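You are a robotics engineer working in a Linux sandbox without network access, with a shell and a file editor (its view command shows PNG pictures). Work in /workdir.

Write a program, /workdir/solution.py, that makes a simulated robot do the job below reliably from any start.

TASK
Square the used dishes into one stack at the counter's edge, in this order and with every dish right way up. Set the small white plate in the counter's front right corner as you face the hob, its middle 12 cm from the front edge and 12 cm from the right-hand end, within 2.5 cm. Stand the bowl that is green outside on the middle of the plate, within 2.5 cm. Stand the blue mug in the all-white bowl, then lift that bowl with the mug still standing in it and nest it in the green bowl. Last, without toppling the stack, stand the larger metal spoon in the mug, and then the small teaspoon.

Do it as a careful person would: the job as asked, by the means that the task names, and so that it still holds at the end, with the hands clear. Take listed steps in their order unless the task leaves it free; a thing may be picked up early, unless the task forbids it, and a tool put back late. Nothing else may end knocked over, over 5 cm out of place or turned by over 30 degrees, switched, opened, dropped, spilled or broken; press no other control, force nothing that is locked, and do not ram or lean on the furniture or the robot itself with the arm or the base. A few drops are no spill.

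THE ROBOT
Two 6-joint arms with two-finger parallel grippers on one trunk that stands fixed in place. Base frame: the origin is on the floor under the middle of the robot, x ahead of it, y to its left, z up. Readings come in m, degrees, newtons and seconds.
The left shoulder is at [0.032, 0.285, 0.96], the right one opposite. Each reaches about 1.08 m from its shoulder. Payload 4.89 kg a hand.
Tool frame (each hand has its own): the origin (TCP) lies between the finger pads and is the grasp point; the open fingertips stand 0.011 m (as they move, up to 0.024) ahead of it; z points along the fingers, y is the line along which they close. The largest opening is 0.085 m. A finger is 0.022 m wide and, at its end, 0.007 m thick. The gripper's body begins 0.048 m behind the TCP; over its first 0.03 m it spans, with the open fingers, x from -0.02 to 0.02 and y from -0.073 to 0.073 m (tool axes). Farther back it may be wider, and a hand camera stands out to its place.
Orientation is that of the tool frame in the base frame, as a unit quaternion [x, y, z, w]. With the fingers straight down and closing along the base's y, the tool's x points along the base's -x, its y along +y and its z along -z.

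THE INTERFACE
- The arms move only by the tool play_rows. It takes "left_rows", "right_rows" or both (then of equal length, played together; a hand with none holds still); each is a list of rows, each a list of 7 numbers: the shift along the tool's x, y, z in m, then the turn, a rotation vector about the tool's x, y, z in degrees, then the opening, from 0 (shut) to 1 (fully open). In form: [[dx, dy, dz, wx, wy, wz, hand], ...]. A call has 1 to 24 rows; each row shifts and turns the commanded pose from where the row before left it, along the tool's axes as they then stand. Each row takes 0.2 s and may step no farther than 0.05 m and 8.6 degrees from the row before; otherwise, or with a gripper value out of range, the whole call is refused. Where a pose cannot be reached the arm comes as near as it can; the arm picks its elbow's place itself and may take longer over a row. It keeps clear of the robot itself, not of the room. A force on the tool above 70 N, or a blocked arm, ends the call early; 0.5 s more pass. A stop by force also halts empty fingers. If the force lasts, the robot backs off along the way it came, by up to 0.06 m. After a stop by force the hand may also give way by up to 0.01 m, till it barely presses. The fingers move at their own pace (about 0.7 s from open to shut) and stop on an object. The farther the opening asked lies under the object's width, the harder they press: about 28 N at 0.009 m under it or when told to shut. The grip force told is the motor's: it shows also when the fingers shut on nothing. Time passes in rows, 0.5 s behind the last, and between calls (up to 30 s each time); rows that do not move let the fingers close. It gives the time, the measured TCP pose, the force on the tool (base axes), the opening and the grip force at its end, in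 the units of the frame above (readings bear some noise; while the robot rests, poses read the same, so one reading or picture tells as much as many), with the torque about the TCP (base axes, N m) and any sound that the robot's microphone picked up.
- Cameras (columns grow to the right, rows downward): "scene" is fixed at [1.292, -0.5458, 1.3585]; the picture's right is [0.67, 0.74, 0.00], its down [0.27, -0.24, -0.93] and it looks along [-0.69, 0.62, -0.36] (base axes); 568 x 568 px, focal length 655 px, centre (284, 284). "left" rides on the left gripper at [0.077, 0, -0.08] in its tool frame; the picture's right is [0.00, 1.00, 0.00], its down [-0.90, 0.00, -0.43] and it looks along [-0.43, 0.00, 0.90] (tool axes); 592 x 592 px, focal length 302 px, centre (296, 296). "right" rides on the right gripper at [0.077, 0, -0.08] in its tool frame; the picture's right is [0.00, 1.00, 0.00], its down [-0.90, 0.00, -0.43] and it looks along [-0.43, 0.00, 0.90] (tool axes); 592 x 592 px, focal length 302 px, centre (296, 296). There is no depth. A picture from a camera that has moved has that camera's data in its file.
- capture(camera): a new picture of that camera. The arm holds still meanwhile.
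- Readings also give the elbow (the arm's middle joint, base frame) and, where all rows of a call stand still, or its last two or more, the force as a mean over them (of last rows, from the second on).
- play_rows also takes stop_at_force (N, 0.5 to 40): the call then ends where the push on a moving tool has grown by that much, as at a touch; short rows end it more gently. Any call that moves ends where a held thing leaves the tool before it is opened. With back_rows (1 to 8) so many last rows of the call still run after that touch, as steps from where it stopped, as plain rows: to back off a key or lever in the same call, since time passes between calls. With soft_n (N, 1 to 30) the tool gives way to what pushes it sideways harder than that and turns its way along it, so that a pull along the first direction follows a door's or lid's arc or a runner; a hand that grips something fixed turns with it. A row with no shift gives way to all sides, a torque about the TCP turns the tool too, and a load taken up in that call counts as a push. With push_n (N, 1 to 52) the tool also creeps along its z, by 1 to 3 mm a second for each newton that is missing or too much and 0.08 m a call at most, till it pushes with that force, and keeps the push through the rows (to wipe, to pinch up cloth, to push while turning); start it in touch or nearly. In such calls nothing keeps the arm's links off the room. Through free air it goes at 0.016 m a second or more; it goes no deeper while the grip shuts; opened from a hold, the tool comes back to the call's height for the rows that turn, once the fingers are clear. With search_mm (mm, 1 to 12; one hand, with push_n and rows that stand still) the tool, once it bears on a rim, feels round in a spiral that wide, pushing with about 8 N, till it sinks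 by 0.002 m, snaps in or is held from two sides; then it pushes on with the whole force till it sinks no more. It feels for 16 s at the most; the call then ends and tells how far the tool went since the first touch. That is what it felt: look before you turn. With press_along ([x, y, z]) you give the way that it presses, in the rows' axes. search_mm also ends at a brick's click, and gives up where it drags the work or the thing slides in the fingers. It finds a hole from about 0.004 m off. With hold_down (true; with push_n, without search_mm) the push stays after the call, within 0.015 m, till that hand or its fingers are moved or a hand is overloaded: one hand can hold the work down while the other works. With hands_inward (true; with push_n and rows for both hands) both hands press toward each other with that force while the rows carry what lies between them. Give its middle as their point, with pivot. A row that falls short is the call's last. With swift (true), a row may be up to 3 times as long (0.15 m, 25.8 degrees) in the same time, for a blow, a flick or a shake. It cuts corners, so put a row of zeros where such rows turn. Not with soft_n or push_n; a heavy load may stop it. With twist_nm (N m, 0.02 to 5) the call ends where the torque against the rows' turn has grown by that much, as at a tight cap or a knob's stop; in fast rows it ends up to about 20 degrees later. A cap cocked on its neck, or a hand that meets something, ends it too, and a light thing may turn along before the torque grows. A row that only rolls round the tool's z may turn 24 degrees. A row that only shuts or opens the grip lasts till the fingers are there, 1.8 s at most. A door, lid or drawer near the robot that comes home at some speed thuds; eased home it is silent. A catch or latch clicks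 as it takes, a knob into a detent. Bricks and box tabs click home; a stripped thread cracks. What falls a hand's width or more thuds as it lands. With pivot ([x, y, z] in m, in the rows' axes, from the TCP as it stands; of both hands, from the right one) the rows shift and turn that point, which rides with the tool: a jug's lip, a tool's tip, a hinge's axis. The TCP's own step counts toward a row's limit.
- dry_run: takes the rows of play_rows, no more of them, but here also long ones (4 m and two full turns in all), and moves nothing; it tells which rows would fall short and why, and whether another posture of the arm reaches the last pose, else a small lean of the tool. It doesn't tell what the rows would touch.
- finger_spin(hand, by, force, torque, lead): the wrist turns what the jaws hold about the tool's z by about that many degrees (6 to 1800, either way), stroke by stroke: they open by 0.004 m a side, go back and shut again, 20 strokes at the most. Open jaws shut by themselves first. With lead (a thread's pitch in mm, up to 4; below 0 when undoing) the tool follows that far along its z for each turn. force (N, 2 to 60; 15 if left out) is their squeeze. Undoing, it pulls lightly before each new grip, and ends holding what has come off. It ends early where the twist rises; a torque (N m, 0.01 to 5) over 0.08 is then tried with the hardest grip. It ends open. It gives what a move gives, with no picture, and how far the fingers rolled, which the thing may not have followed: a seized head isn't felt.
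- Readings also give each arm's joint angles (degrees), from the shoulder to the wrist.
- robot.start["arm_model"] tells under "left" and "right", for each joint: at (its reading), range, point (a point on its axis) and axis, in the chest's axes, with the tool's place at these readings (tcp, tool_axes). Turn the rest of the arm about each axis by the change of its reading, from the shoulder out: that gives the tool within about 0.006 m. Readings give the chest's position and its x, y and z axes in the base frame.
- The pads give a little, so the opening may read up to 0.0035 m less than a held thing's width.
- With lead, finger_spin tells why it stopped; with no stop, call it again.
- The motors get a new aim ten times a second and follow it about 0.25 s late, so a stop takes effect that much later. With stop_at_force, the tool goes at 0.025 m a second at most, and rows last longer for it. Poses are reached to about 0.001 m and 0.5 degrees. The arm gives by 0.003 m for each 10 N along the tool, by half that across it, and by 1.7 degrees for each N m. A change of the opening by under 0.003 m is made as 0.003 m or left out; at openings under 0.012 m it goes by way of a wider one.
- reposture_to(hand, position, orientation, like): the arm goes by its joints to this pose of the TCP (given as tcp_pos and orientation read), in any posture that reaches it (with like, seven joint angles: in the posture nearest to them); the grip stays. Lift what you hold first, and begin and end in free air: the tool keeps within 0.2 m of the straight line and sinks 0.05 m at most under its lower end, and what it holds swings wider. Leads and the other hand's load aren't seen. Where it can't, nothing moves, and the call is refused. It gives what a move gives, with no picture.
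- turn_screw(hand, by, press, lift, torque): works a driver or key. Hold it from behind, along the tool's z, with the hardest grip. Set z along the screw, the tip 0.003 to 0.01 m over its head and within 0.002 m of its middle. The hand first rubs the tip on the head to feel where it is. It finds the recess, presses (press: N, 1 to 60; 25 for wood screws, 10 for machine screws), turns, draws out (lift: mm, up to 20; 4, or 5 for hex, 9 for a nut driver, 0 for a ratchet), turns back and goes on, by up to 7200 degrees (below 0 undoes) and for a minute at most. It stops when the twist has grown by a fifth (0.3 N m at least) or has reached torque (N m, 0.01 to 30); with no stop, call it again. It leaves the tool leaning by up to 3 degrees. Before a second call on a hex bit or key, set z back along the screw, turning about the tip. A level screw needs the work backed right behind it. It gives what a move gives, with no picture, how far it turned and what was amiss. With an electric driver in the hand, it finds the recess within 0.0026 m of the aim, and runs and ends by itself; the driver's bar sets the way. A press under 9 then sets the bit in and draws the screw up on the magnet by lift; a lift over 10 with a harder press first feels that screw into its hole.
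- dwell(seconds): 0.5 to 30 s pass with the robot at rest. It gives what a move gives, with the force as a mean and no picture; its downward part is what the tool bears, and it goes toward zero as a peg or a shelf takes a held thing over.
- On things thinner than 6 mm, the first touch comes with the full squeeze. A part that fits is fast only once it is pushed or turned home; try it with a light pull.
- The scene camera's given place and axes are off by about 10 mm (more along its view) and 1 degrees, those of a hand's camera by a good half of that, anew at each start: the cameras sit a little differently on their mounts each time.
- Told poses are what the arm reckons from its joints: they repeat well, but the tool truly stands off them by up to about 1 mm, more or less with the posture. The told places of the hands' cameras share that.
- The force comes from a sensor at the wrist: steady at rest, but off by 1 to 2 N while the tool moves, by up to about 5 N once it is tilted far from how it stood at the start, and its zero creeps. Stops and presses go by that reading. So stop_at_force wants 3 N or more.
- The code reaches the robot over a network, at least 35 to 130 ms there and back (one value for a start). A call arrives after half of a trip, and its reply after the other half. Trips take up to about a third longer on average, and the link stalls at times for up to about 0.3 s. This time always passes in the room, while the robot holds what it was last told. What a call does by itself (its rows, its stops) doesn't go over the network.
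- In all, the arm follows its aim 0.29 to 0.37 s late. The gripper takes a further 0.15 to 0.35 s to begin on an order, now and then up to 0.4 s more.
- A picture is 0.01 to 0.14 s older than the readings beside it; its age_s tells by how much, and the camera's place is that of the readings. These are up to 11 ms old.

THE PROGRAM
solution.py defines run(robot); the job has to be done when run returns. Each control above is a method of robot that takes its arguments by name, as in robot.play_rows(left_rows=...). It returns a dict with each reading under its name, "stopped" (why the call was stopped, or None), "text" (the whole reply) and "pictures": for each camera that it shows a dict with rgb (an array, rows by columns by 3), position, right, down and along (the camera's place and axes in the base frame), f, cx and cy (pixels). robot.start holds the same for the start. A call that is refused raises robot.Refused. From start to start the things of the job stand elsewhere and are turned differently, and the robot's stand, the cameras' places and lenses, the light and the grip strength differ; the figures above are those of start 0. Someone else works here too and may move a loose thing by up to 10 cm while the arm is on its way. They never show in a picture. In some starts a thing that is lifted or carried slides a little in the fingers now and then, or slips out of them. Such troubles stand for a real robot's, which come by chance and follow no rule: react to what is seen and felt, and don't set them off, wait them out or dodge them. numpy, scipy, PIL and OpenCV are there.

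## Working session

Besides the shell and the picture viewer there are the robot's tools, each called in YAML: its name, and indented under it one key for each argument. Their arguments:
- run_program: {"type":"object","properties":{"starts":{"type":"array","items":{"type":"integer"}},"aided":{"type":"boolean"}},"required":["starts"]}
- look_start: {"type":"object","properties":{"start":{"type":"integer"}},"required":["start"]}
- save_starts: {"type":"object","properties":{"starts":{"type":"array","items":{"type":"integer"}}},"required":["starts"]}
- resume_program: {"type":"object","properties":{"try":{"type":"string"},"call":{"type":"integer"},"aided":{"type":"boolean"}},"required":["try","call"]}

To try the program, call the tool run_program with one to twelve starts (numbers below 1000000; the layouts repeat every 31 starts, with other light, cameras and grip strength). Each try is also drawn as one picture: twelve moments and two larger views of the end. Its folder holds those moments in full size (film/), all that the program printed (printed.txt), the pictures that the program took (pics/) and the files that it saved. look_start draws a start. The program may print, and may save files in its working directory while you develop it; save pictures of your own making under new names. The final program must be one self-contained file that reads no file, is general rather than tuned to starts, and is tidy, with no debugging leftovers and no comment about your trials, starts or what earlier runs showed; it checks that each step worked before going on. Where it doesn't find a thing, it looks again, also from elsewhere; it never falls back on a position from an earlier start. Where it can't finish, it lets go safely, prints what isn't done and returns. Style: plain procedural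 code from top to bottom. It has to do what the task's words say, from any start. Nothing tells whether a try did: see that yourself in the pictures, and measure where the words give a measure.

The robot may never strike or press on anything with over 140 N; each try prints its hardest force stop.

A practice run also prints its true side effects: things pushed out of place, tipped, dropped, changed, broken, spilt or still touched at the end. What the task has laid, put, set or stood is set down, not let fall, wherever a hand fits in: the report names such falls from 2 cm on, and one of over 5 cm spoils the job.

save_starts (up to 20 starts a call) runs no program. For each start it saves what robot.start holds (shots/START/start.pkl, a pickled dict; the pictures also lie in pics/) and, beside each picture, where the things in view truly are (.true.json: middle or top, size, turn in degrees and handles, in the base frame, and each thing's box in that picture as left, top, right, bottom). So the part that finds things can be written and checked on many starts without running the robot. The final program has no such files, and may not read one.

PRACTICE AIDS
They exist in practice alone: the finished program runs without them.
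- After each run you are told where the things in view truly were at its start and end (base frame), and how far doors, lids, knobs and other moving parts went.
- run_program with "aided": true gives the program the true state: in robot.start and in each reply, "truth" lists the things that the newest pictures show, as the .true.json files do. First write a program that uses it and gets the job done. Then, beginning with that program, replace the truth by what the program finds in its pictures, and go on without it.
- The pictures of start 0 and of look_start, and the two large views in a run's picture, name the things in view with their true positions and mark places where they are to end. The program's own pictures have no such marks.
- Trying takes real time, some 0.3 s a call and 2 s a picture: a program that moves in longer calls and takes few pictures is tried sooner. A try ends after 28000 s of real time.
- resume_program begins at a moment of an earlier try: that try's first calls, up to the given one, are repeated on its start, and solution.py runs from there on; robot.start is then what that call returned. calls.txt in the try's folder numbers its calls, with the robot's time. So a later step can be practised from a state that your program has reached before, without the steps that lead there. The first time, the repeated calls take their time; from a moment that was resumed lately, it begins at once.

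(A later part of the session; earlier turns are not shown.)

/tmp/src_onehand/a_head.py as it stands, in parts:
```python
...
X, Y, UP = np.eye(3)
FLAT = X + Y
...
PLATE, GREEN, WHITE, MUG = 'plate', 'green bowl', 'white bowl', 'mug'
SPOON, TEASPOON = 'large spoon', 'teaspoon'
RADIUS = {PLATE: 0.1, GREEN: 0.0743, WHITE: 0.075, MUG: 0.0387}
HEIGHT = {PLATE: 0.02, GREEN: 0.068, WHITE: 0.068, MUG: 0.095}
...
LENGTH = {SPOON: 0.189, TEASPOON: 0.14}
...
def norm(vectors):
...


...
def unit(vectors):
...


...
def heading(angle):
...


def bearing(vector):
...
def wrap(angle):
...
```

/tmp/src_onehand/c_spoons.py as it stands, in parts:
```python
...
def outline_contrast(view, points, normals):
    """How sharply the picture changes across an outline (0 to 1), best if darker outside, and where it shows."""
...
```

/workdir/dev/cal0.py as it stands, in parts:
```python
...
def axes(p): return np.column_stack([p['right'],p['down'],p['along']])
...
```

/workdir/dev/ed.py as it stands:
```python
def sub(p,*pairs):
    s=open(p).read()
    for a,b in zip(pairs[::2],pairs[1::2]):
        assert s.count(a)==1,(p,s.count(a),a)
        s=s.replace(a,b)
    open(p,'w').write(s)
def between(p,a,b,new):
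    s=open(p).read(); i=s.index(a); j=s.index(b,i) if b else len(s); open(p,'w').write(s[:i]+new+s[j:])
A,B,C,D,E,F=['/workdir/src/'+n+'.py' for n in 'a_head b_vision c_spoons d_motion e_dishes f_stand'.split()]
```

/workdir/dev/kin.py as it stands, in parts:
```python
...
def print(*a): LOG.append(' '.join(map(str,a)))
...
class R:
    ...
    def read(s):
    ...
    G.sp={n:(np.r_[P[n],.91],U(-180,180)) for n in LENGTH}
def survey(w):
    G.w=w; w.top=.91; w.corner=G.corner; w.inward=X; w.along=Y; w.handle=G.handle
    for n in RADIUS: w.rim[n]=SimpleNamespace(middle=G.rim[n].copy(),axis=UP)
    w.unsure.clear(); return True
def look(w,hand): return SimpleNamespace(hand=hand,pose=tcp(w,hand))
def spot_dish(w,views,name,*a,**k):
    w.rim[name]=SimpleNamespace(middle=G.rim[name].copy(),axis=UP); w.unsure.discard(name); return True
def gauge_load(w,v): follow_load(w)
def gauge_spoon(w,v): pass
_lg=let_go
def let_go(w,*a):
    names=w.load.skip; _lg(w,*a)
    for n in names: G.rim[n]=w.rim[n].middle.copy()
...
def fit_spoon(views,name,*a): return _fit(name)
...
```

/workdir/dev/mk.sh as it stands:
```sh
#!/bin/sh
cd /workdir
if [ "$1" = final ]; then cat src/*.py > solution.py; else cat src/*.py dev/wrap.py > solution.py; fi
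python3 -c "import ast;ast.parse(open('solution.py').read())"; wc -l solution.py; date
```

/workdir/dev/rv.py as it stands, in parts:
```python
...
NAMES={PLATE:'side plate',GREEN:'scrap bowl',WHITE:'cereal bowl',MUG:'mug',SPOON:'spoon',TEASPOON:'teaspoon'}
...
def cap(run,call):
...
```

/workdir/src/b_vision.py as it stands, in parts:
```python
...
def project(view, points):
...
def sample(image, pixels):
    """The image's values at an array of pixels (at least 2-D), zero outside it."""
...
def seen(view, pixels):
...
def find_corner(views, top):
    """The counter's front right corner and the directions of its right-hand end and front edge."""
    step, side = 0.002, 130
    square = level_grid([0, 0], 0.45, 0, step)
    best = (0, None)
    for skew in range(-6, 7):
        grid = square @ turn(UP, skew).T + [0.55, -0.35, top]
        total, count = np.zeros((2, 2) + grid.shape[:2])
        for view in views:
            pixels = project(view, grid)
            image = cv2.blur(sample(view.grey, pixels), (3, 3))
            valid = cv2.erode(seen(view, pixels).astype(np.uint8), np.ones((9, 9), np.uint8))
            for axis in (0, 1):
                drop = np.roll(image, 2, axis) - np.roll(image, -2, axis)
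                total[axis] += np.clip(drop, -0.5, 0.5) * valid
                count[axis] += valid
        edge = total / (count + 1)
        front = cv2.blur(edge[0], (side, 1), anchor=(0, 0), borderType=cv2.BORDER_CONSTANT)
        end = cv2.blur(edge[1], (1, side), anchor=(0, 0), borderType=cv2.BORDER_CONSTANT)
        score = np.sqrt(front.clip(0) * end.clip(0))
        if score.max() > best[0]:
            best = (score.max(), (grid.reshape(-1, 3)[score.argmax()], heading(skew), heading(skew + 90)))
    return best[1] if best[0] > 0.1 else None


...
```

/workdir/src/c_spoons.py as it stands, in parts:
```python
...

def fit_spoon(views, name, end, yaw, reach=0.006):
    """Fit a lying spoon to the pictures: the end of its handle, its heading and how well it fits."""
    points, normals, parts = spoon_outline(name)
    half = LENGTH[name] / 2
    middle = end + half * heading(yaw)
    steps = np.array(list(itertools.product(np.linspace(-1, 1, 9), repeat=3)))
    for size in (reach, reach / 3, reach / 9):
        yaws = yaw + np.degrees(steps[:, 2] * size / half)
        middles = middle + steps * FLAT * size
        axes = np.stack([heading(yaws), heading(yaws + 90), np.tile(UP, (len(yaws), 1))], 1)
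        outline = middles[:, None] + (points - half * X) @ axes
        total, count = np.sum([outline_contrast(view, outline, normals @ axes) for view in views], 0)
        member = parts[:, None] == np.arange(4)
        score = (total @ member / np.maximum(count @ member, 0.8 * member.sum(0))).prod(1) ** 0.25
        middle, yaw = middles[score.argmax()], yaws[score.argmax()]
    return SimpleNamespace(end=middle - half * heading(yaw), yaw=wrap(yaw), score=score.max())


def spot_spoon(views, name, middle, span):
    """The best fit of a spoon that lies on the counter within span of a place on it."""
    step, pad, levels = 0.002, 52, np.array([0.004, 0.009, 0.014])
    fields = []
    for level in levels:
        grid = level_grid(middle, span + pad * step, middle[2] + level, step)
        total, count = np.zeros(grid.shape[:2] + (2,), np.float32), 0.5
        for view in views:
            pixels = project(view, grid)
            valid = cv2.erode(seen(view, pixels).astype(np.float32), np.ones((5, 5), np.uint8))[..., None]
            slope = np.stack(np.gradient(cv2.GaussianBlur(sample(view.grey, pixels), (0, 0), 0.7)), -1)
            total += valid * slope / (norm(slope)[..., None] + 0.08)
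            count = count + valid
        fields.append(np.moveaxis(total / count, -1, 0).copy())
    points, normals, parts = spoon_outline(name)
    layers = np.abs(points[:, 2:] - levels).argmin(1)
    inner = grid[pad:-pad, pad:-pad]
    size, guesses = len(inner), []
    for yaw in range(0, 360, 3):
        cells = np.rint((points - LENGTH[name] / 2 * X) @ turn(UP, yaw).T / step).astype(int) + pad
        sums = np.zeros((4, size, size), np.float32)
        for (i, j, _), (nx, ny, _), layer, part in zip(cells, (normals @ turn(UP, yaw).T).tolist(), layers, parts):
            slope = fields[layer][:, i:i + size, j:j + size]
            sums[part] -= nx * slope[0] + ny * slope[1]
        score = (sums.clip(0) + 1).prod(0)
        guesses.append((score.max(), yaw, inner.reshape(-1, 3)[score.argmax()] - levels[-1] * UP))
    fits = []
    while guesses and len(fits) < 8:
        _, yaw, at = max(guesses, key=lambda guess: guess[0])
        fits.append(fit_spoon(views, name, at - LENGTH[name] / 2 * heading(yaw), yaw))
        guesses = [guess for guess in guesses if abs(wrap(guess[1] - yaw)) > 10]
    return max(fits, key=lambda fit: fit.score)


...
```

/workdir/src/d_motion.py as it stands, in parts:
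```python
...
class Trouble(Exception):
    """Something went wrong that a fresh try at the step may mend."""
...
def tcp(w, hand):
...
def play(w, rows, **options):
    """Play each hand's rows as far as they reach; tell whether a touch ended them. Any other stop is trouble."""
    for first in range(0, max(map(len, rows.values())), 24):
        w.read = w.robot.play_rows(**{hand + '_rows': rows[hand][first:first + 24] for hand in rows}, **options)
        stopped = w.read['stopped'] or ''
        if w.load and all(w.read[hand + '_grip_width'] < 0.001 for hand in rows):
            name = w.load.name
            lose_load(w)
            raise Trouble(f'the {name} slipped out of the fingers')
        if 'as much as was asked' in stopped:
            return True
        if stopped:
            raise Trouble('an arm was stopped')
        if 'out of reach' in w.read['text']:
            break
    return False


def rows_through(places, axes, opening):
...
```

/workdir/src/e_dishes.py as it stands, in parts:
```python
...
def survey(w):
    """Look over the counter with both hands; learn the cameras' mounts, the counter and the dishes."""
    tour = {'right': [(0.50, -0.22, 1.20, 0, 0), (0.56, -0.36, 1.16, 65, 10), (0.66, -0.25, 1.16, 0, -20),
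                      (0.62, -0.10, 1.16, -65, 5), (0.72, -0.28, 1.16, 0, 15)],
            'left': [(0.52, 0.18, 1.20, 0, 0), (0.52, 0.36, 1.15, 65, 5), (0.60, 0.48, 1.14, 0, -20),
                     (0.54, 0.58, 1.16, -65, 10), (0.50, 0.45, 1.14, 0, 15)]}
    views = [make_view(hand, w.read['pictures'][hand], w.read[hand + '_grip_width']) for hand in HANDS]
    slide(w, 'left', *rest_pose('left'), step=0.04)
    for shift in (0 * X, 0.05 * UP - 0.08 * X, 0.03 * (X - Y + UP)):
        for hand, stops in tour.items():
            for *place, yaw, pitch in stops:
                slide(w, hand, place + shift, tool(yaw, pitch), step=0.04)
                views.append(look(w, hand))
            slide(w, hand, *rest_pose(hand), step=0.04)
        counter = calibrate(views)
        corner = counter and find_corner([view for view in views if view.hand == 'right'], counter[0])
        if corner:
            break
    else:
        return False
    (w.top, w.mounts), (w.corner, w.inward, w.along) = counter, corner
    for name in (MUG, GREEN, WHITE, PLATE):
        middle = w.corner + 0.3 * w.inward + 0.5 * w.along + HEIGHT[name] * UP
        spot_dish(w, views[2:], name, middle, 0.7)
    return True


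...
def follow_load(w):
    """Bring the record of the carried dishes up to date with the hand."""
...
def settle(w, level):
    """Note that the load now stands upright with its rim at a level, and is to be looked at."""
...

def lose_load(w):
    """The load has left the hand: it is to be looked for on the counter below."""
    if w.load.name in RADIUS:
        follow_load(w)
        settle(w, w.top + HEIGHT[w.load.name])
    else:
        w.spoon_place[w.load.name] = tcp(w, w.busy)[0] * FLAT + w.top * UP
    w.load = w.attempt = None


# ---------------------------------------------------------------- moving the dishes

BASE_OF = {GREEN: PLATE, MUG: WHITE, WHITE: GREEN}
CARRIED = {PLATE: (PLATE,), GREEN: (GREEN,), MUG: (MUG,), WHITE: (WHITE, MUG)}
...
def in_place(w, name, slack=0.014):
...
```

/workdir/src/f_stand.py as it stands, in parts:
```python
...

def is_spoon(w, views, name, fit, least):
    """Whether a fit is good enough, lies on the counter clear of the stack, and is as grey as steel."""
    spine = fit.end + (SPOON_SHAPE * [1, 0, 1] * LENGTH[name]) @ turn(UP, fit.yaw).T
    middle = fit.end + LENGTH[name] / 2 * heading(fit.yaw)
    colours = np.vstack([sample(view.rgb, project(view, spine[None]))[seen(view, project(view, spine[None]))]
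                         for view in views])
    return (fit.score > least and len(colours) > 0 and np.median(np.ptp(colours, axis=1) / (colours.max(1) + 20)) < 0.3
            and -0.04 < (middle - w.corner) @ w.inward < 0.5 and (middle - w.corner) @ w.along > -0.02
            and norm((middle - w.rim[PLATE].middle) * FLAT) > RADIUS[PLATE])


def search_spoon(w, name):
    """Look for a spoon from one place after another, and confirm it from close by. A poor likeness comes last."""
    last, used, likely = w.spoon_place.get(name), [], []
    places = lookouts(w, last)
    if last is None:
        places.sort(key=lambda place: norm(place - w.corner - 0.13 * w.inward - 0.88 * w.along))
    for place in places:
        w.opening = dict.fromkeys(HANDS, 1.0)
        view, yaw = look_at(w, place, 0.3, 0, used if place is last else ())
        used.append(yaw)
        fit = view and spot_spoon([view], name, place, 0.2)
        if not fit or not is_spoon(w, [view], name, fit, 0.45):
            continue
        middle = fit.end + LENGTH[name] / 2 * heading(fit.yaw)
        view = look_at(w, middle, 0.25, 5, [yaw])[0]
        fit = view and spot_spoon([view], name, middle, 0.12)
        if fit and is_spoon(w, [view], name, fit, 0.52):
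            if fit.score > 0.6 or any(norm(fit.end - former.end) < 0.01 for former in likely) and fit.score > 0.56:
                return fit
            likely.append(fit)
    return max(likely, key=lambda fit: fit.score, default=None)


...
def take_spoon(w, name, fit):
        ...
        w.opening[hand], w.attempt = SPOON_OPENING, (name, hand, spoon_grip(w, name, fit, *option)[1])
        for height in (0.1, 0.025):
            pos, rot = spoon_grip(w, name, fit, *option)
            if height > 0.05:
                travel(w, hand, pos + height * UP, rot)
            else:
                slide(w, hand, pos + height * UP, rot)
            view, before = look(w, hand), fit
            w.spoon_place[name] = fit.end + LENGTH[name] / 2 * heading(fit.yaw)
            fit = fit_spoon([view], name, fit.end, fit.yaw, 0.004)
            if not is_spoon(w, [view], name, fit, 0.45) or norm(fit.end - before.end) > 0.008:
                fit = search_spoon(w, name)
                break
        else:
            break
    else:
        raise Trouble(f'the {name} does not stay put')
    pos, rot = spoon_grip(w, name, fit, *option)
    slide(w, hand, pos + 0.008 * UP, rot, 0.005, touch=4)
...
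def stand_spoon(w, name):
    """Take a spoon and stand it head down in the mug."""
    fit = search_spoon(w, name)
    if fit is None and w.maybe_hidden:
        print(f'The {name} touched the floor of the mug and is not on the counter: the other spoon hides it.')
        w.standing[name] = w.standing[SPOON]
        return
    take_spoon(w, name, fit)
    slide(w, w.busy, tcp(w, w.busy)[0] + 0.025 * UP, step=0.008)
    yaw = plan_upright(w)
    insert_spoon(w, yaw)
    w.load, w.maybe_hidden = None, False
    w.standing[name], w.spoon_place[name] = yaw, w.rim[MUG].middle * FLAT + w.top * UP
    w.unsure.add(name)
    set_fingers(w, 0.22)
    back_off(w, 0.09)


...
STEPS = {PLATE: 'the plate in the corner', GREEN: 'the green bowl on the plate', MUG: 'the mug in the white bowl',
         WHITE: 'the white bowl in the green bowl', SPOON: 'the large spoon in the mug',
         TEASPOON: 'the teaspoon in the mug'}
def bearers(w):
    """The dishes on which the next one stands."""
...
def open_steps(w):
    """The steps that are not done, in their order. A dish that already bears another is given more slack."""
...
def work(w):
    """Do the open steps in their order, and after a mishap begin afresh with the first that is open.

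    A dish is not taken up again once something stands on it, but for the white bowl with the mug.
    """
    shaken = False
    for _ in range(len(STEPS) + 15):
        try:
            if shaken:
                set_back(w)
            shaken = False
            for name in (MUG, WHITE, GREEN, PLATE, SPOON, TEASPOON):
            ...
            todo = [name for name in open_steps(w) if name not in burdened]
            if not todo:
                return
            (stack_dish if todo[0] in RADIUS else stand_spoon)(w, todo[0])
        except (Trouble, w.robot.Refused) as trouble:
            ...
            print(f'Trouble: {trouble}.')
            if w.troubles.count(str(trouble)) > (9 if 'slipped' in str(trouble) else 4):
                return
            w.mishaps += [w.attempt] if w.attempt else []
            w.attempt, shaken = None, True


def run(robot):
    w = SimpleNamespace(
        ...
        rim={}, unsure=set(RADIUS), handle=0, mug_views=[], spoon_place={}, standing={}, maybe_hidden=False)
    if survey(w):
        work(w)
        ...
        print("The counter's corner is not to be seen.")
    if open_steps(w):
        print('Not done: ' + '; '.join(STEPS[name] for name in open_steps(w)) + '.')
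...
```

resume_program:
  try: "030_start39"
  call: 165
  aided: true

```text
start 39: the program ran to its end; ended at 518 s after 58 calls; force stops 0; side effects: none; picture: runs/032_start39/film.png
truly, at the start (base frame, m): side plate middle [0.551, -0.148, 0.92], turned 173.0 degrees; counter front strip top [0.535, 0.7, 0.91], turned -90.0 degrees; scrap bowl middle [0.7, 0.14, 0.944], turned -90.0 degrees; mug middle [0.818, -0.279, 0.957], turned -149.0 degrees; cereal bowl middle [0.578, 0.332, 0.944], turned 84.0 degrees; spoon middle [0.512, 0.558, 0.919], turned 12.0 degrees; teaspoon middle [0.471, 0.45, 0.917], turned 178.0 degrees
truly, at the end (base frame, m): side plate middle [0.52, -0.276, 0.92], turned 167.0 degrees; counter front strip top [0.535, 0.7, 0.91], turned -90.0 degrees; scrap bowl middle [0.52, -0.278, 0.95], turned -92.0 degrees; mug middle [0.514, -0.287, 1.0], turned -137.0 degrees; cereal bowl middle [0.524, -0.277, 0.975], turned 84.0 degrees; spoon middle [0.53, -0.303, 1.035], turned 91.0 degrees; teaspoon middle [0.557, -0.29, 1.025], turned 177.0 degrees
truly, parts that move: front right knob turns from 0 (shut) to 240 (open) degrees: 0 at the start, 0 to 0 on the way, 0 at the end; back right knob turns from 0 (shut) to 240 (open) degrees: 0 at the start, 0 to 0 on the way, 0 at the end; warming knob turns from 0 (shut) to 240 (open) degrees: 0 at the start, 0 to 0 on the way, 0 at the end; back left knob turns from 0 (shut) to 240 (open) degrees: 0 at the start, 0 to 0 on the way, 0 at the end; oven temperature dial turns from 0 (shut) to 260 (open) degrees: 0 at the start, 0 to 0 on the way, 0 at the end
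The stack stands in the corner with both spoons in the mug.
```

```bash
cd /workdir; cut -c1-150 runs/032_start39/log.txt | head -36
```

```text
[162] route none left [658.5 243.3 965.2]
[163]    . left n5 [0.4978, -0.2274, 1.1932] F [-2.2, -1.0, -0.8] w 0.0026 gf 34.9 
[163] route left zmax 1.193 zmed 1.177 n 39
[164]    . left n24 [0.5655, 0.2395, 1.1651] F [-0.6, -0.3, 0.3] w 0.0026 gf 35.1 
[165]    . left n4 [0.55, 0.2996, 1.1619] F [-0.4, 0.2, 0.7] w 0.0026 gf 35.4 
[165] route left zmax 1.162 zmed 1.064 n 28
[166]    . left n24 [0.6581, 0.2426, 0.9652] F [-2.6, -1.2, -1.0] w 0.0026 gf 36.0 
[167]    . left n11 [0.6582, 0.2426, 0.941] F [-2.4, -1.1, -0.5] w 0.0026 gf 35.1 in row 11 (left hand): TOUCH; the 
[168]    . left n3 [0.6582, 0.2427, 0.9413] F [-3.0, -0.8, -0.2] w 0.0189 gf 0.0 
[171] spoon large spoon True score 0.64 [718.1 273.  910.8] yaw -151 [-0.1  0.5] T(yaw -151 tilt 0)
[173] spoon large spoon True score 0.65 [717.9 273.8 910.8] yaw -150 [0.  0.5] T(yaw -151 tilt 0)
[173] PLAN large spoon ('left', (25, 0))
[175] spoon large spoon True score 0.62 [719.2 272.8 910.8] yaw -150 [1.  0.2] T(yaw -151 tilt 0)
[177] spoon large spoon True score 0.66 [719.2 273.2 910.8] yaw -150 [1.  0.4] T(yaw -151 tilt 0)
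[178]    . left n4 [0.6566, 0.237, 0.9453] F [-2.0, -0.5, 0.4] w 0.0256 gf 0.1 
[179]    . left n7 [0.6566, 0.2377, 0.9355] F [-2.7, -1.3, 1.1] w 0.0256 gf 0.1 in row 7 (left hand): TOUCH; the c
[180]    . left n3 [0.6566, 0.2378, 0.9359] F [-2.1, -1.2, 1.8] w 0.0093 gf 40.8 
[181]    . left n7 [0.6566, 0.2382, 0.9607] F [-2.0, -0.8, -1.0] w 0.0093 gf 40.7 
[181] route left zmax 1.193 zmed 1.077 n 42
[181] PLAN upright -100
[181] route left zmax 1.193 zmed 1.077 n 42
[182]    . left n24 [0.5588, -0.1525, 1.1378] F [-2.1, -0.1, -0.6] w 0.0093 gf 40.7 
[183]    . left n8 [0.5291, -0.2713, 1.1924] F [-4.2, -1.2, -1.6] w 0.0093 gf 40.7 
[184] gauge large spoon tip [101.   -0.   62.8] mid [14.1 -0.  25.4] true [13.1 -0.5 26. ] T(yaw 93 tilt 81)
[184] spot mug True sup [0.83] [ 530.1 -272.8 1050.3] tilt 3.8 err[2.4 1.  2.8] T(yaw -136 tilt 4) handle 224
[185]    . left n5 [0.5382, -0.268, 1.189] F [-4.7, -1.7, -1.7] w 0.0093 gf 40.8 
[186]    . left n13 [0.5345, -0.2706, 1.1284] F [-3.4, -1.9, -1.6] w 0.0093 gf 41.2 
[187]    . left n22 [0.5322, -0.2715, 1.0751] F [-3.8, -2.0, -0.5] w 0.0093 gf 40.6 in row 20 (left hand): TOUCH; the 
[188]    . left n3 [0.5321, -0.2716, 1.0751] F [-3.8, -2.1, -1.2] w 0.0182 gf 0.0 
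[193] MOVED spoon [ 525. -285. 1167.] -> [ 531. -301. 1035.] tilt 58
[193] spot mug True sup [0.97] [ 529.6 -273.1 1050.3] tilt 3.1 err[1.9 0.7 2.8] T(yaw -136 tilt 4) handle 224
[193] handles [267] T(yaw 89 tilt 58) T(yaw 178 tilt 0) T(yaw -136 tilt 4)
[193] spot white bowl True sup [0.96] [ 523.4 -277.9 1009.8] tilt 0.1 err[-0.6 -0.9  0.8] T(yaw 84 tilt 0) 
[193] spot plate True sup [1.0] [ 519.8 -276.3  930.8] tilt 0.1 err[-0.2 -0.3  0.8] T(yaw 167 tilt 0) 
[196] spoon teaspoon True score 0.72 [543.5 448.  910.8] yaw 179 [ 2.5 -0.3] T(yaw 178 tilt 0)
[198] spoon teaspoon True score 0.69 [543.3 448.3 910.8] yaw 179 [ 2.3 -0.2] T(yaw 178 tilt 0)
```

```bash
cd /workdir; python3 - <<'E'
import glob,re,numpy as np
for f in sorted(glob.glob('runs/0*/log.txt')):
    L=open(f).read().split('\n')
    for i,l in enumerate(L):
        m=re.search(r'PRINT.*the (.*) slipped',l) or (re.search(r'left the tool',l) if int(f[5:8])<23 and int(f[5:8])>19 else None)
        if not m: continue
        prev=[x for x in L[:i+1] if re.search(r'\. (left|right) n',x)]
        if not prev: continue
        p=re.search(r'n\d+ (\[[^\]]*\])',prev[-1])[1]
        nxt=[x for x in L[i:i+14] if 'MOVED' in x]
        print(f[5:-8],m[1] if m.groups() else '',p,nxt[0].split('MOVED')[1] if nxt else '')
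E
```

```text
018_start2 teaspoon [0.5679, 0.2761, 0.9856]  teaspoon [536. 377. 917.] -> [552. 333. 917.] tilt 5
018_start2 teaspoon [0.5927, 0.2164, 0.993]  teaspoon [552. 333. 917.] -> [573. 271. 917.] tilt 18
018_start2 teaspoon [0.5922, 0.2521, 0.9609] 
018_start4 large spoon [0.6234, 0.1163, 1.0768]  spoon [510. 485. 919.] -> [653. 130. 919.] tilt 0
020_start2  [0.5564, -0.1114, 1.1092]  teaspoon [595. 437. 917.] -> [ 675. -131.  917.] tilt 18
020_start2 teaspoon [0.5564, -0.1114, 1.1092]  teaspoon [595. 437. 917.] -> [ 675. -131.  917.] tilt 18
020_start6  [0.6192, -0.01, 1.0728]  teaspoon [690. 361. 917.] -> [697.  22. 917.] tilt 3
020_start6 teaspoon [0.6192, -0.01, 1.0728]  teaspoon [690. 361. 917.] -> [697.  22. 917.] tilt 3
020_start9  [0.4117, 0.6271, 0.9615] 
020_start9 large spoon [0.4117, 0.6271, 0.9615] 
023_start13 white bowl [0.5475, -0.1927, 1.0685]  side plate [ 523. -279.  920.] -> [ 525. -275.  932.] tilt 14
026_start15 white bowl [0.5376, -0.1298, 1.0535]  mug [503. 205. 979.] -> [543.  20. 963.] tilt 73
026_start17 teaspoon [0.6195, 0.2888, 1.0034]  teaspoon [645. 458. 917.] -> [630. 355. 917.] tilt 5
026_start17 teaspoon [0.6302, 0.3288, 0.961] 
026_start17 teaspoon [0.5791, 0.0389, 1.0614]  teaspoon [629. 352. 917.] -> [604.  43. 917.] tilt 5
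026_start17 teaspoon [0.5824, -0.0814, 1.032]  teaspoon [604.  43. 917.] -> [600. -45. 917.] tilt 13
028_start13 teaspoon [0.5793, 0.1477, 1.0331]  teaspoon [472. 374. 917.] -> [576. 191. 917.] tilt 0
029_start13 large spoon [0.5263, 0.148, 1.0681]  spoon [548. 533. 919.] -> [507. 165. 919.] tilt 4
030_start38 large spoon [0.6113, -0.002, 1.1205]  spoon [527. 529. 919.] -> [698.  46. 919.] tilt 4
030_start39 green bowl [0.5514, -0.215, 1.0258]  scrap bowl [700. 140. 944.] -> [ 596. -105.  944.] tilt 0
030_start39 large spoon [0.6071, 0.1514, 1.0764]  spoon [512. 558. 919.] -> [642. 221. 919.] tilt 14
```

```bash
cd /workdir; python3 - <<'E'
exec(open('/workdir/dev/ed.py').read())
between(E,"def lose_load(w):","\n\n# ---",'''def lose_load(w):
    """The load has left the hand: it is to be looked for below, on the counter or, for a spoon, in the mug."""
    name, (pos, rot) = w.load.name, tcp(w, w.busy)
    if name in RADIUS:
        follow_load(w)
        settle(w, w.top + HEIGHT[name])
    else:
        w.spoon_place[name] = pos * FLAT + w.top * UP
        if norm((pos + rot @ w.load.tip - w.rim[MUG].middle) * FLAT) < RADIUS[MUG]:
            w.standing[name] = bearing(rot[:, 2])
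            w.unsure.add(name)
    w.load = w.attempt = None
''')
sub(F,"print(f'The {name} touched the floor of the mug and is not on the counter: the other spoon hides it.')",
"print(f'The {name} went into the mug and is not on the counter: the other spoon hides its handle.')")
between(F,"    if survey(w):","    if open_steps(w):",'''    try:
        survey(w)
    except (Trouble, robot.Refused) as trouble:
        print(f'Trouble: {trouble}.')
    else:
        work(w)
        for finish in (set_back, set_down, rest):
            try:
                finish(w)
            except (Trouble, robot.Refused) as trouble:
                print(f'Trouble while finishing: {trouble}.')
''')
sub(E,"""    else:
        return False
    (w.top, w.mounts)""","""    else:
        raise Trouble("the counter's corner is not to be seen")
    (w.top, w.mounts)""","""        spot_dish(w, views[2:], name, middle, 0.7)
    return True
""","""        spot_dish(w, views[2:], name, middle, 0.7)
""")
E
awk 'length>115{print FILENAME": "FNR": "length": "$0}' src/*.py; grep -n "survey\|set_back\|def work\|G.run\|run(" dev/kin.py | cut -c1-200
```

```text
src/c_spoons.py: 13: 116:     return points, unit(np.cross(UP, after - before)), 2 * (points[:, 0] > 0.68 * LENGTH[name]) + (points[:, 1] < 0)
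src/e_dishes.py: 205: 116:     return sum(0.4 * (np.einsum('ij,nij->n', rot, axes) > 2.85) for *step, rot in w.mishaps if step == [name, hand])
src/e_dishes.py: 252: 119:         grips = [SimpleNamespace(hand=hand, offset=offsets[k], rot=axes[k], way=ways[k]) for hand, k in choice.items()]
src/f_stand.py: 17: 119:     return (fit.score > least and len(colours) > 0 and np.median(np.ptp(colours, axis=1) / (colours.max(1) + 20)) < 0.3
src/f_stand.py: 46: 122:     """The tool pose that straddles a lying spoon's handle, leaning back by slant, a fingertip's corner on the counter."""
src/f_stand.py: 174: 116:         cost += np.minimum(np.roll(second, 6), np.roll(second, -6)).clip(0, 5) + np.abs(wrap(yaws - w.handle)) / 360
src/f_stand.py: 258: 116:     done = [name for name in RADIUS if in_place(w, name, 0.022 if name in bearers(w) else 0.014)] + list(w.standing)
44:def survey(w):
82:    run(r)
```

```bash
cd /workdir; python3 - <<'E'
exec(open('/workdir/dev/ed.py').read())
sub(C,"""    return points, unit(np.cross(UP, after - before)), 2 * (points[:, 0] > 0.68 * LENGTH[name]) + (points[:, 1] < 0)
""","""    parts = 2 * (points[:, 0] > 0.68 * LENGTH[name]) + (points[:, 1] < 0)
    return points, unit(np.cross(UP, after - before)), parts
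""")
sub(E,"""    return sum(0.4 * (np.einsum('ij,nij->n', rot, axes) > 2.85) for *step, rot in w.mishaps if step == [name, hand])
""","""    failed = [rot for *step, rot in w.mishaps if step == [name, hand]]
    return sum(0.4 * (np.einsum('ij,nij->n', rot, axes) > 2.85) for rot in failed)
""","""        grips = [SimpleNamespace(hand=hand, offset=offsets[k], rot=axes[k], way=ways[k]) for hand, k in choice.items()]
""","""        grips = [SimpleNamespace(hand=hand, offset=offsets[k], rot=axes[k], way=ways[k])
                 for hand, k in choice.items()]
""")
between(F,"    middle = fit.end + LENGTH[name] / 2 * heading(fit.yaw)\n    colours","def search_spoon",'''    pixels = project(view, spine[None])
    colours = sample(view.rgb, pixels)[seen(view, pixels)]
    middle = spoon_middle(name, fit)
    return (fit.score > least and len(colours) > 0
            and np.median(np.ptp(colours, axis=1) / (colours.max(1) + 20)) < 0.3
            and -0.04 < (middle - w.corner) @ w.inward < 0.5 and (middle - w.corner) @ w.along > -0.02
            and norm((middle - w.rim[PLATE].middle) * FLAT) > RADIUS[PLATE])


''')
sub(F,"def is_spoon(w, views, name, fit, least):",'''def spoon_middle(name, fit):
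    return fit.end + LENGTH[name] / 2 * heading(fit.yaw)


def is_spoon(w, view, name, fit, least):''',
"is_spoon(w, [view], name, fit, 0.45):\n            continue\n        middle = fit.end + LENGTH[name] / 2 * heading(fit.yaw)\n","is_spoon(w, view, name, fit, 0.45):\n            continue\n        middle = spoon_middle(name, fit)\n",
"is_spoon(w, [view], name, fit, 0.52)","is_spoon(w, view, name, fit, 0.52)",
"is_spoon(w, [view], name, fit, 0.45) or","is_spoon(w, view, name, fit, 0.45) or",
"w.spoon_place[name] = fit.end + LENGTH[name] / 2 * heading(fit.yaw)","w.spoon_place[name] = spoon_middle(name, fit)",
'''"""The tool pose that straddles a lying spoon's handle, leaning back by slant, a fingertip's corner on the counter."""''',
'''"""The tool pose astride a lying spoon's handle, leaning back by slant, a fingertip's corner on the counter."""''',
"""        cost += np.minimum(np.roll(second, 6), np.roll(second, -6)).clip(0, 5) + np.abs(wrap(yaws - w.handle)) / 360
""","""        cost += np.minimum(np.roll(second, 6), np.roll(second, -6)).clip(0, 5)
        cost += np.abs(wrap(yaws - w.handle)) / 360
""","""    done = [name for name in RADIUS if in_place(w, name, 0.022 if name in bearers(w) else 0.014)] + list(w.standing)
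    return [name for name in STEPS if name not in done or name in w.unsure]
""","""    done = [name for name in RADIUS if in_place(w, name, 0.022 if name in bearers(w) else 0.014)]
    return [name for name in STEPS if name not in done + list(w.standing) or name in w.unsure]
""")
# the spoon finders only ever get one view
sub(C,"def fit_spoon(views, name,","def fit_spoon(view, name,","Fit a lying spoon to the pictures:","Fit a lying spoon to a picture:",
"        total, count = np.sum([outline_contrast(view, outline, normals @ axes) for view in views], 0)\n        member = parts[:, None] == np.arange(4)\n",
"        total, count = outline_contrast(view, outline, normals @ axes)\n",
"    half = LENGTH[name] / 2\n","    member = (parts[:, None] == np.arange(4)).astype(float)\n    half = LENGTH[name] / 2\n",
"def spot_spoon(views, name,","def spot_spoon(view, name,",
"""        total, count = np.zeros(grid.shape[:2] + (2,), np.float32), 0.5
        for view in views:
            pixels = project(view, grid)
            valid = cv2.erode(seen(view, pixels).astype(np.float32), np.ones((5, 5), np.uint8))[..., None]
            slope = np.stack(np.gradient(cv2.GaussianBlur(sample(view.grey, pixels), (0, 0), 0.7)), -1)
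            total += valid * slope / (norm(slope)[..., None] + 0.08)
            count = count + valid
        fields.append(np.moveaxis(total / count, -1, 0).copy())
""","""        pixels = project(view, grid)
        valid = cv2.erode(seen(view, pixels).astype(np.float32), np.ones((5, 5), np.uint8))
        slope = np.array(np.gradient(cv2.GaussianBlur(sample(view.grey, pixels), (0, 0), 0.7)))
        fields.append(valid * slope / (1.5 * np.hypot(*slope) + 0.12))
""","fits.append(fit_spoon(views, name,","fits.append(fit_spoon(view, name,")
s=open(F).read().replace("spot_spoon([view],","spot_spoon(view,").replace("fit_spoon([view],","fit_spoon(view,"); open(F,'w').write(s)
E
awk 'length>115{print FILENAME": "FNR": "length": "$0}' src/*.py; grep -n "spot_spoon\|fit_spoon\|is_spoon" src/*.py dev/kin.py dev/wrap.py | cut -c1-160; cat > /tmp/t.py <<'E'
exec(open('/workdir/dev/rv.py').read())
for run,c,n in (('027_start18',117,TEASPOON),('027_start18',121,TEASPOON),('030_start39',132,SPOON)):
    w,v,T=cap(run,c); t=T[NAMES[n]]
    fit=spot_spoon(v,n,np.array([*t['centre'][:2],w.top]),0.12); print(fit, is_spoon(w,v,n,fit,0.45))
E
python3 /tmp/t.py; python3 -m pyflakes --version 2>/dev/null; sh dev/mk.sh; python3 dev/kin.py 0 10 | cut -c1-200
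```

```text
src/c_spoons.py:27:def fit_spoon(view, name, end, yaw, reach=0.006):
src/c_spoons.py:45:def spot_spoon(view, name, middle, span):
src/c_spoons.py:70:        fits.append(fit_spoon(view, name, at - LENGTH[name] / 2 * heading(yaw), yaw))
src/f_stand.py:15:def is_spoon(w, view, name, fit, least):
src/f_stand.py:37:        fit = view and spot_spoon(view, name, place, 0.2)
src/f_stand.py:38:        if not fit or not is_spoon(w, view, name, fit, 0.45):
src/f_stand.py:42:        fit = view and spot_spoon(view, name, middle, 0.12)
src/f_stand.py:43:        if fit and is_spoon(w, view, name, fit, 0.52):
src/f_stand.py:100:            fit = fit_spoon(view, name, fit.end, fit.yaw, 0.004)
src/f_stand.py:101:            if not is_spoon(w, view, name, fit, 0.45) or norm(fit.end - before.end) > 0.008:
dev/kin.py:59:def spot_spoon(views,name,middle,span):
dev/kin.py:63:def fit_spoon(views,name,*a): return _fit(name)
dev/kin.py:64:def is_spoon(w,views,name,fit,least): return fit.score>least
dev/wrap.py:64:_hook('is_spoon',_is)
namespace(end=array([0.4, 0.4, 0.9]), yaw=np.float64(92.86358147734978), score=np.float64(0.6929074196420886)) True
namespace(end=array([0.4, 0.4, 0.9]), yaw=np.float64(92.04507034144865), score=np.float64(0.5217552649405863)) True
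namespace(end=array([0.7, 0.3, 0.9]), yaw=np.float64(-125.89894924248131), score=np.float64(0.643889279509126)) True
1596 solution.py
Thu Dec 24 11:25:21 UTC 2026
5 rows 1170 bad 1 5s ['p:l170/-15', 'g:l150/0', 'm:r-140/15', 'w:r-100l90/0'] [('left', 173, -30), ('left', 113, -90)] [] 0 
8 rows 1155 bad 2 5s ['p:r-80/0', 'g:r-90/0', 'm:r-98/45', 'w:r-110l70/0'] [('left', 143, -60), ('left', 83, -120)] [] 0 
```

```bash
cd /workdir; python3 - <<'E'
exec(open('/workdir/dev/ed.py').read())
sub(F,"""            if not todo:
                return
""","""            if not todo:
                return True
""","""else 4):
                return
""","""else 4):
                break
""","""            w.attempt, shaken = None, True
""","""            w.attempt, shaken = None, True
    return False
""","""    A dish is not taken up again once something stands on it, but for the white bowl with the mug.
""","""    A dish is not taken up again once something stands on it, but for the white bowl with the mug.
    Tells whether the work came to its end, not to a halt in the middle of a step.
""","""        work(w)
        for finish in (set_back, set_down, rest):
""","""        finishes = (rest,) if work(w) else (set_back, set_down, rest)
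        for finish in finishes:
""")
E
sh dev/mk.sh; python3 dev/kin.py 0 10 | cut -c1-200
```

```text
1598 solution.py
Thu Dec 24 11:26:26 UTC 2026
5 rows 1160 bad 1 6s ['p:l170/-15', 'g:l150/0', 'm:r-140/15', 'w:r-100l90/0'] [('left', 173, -30), ('left', 113, -90)] [] 0 
```

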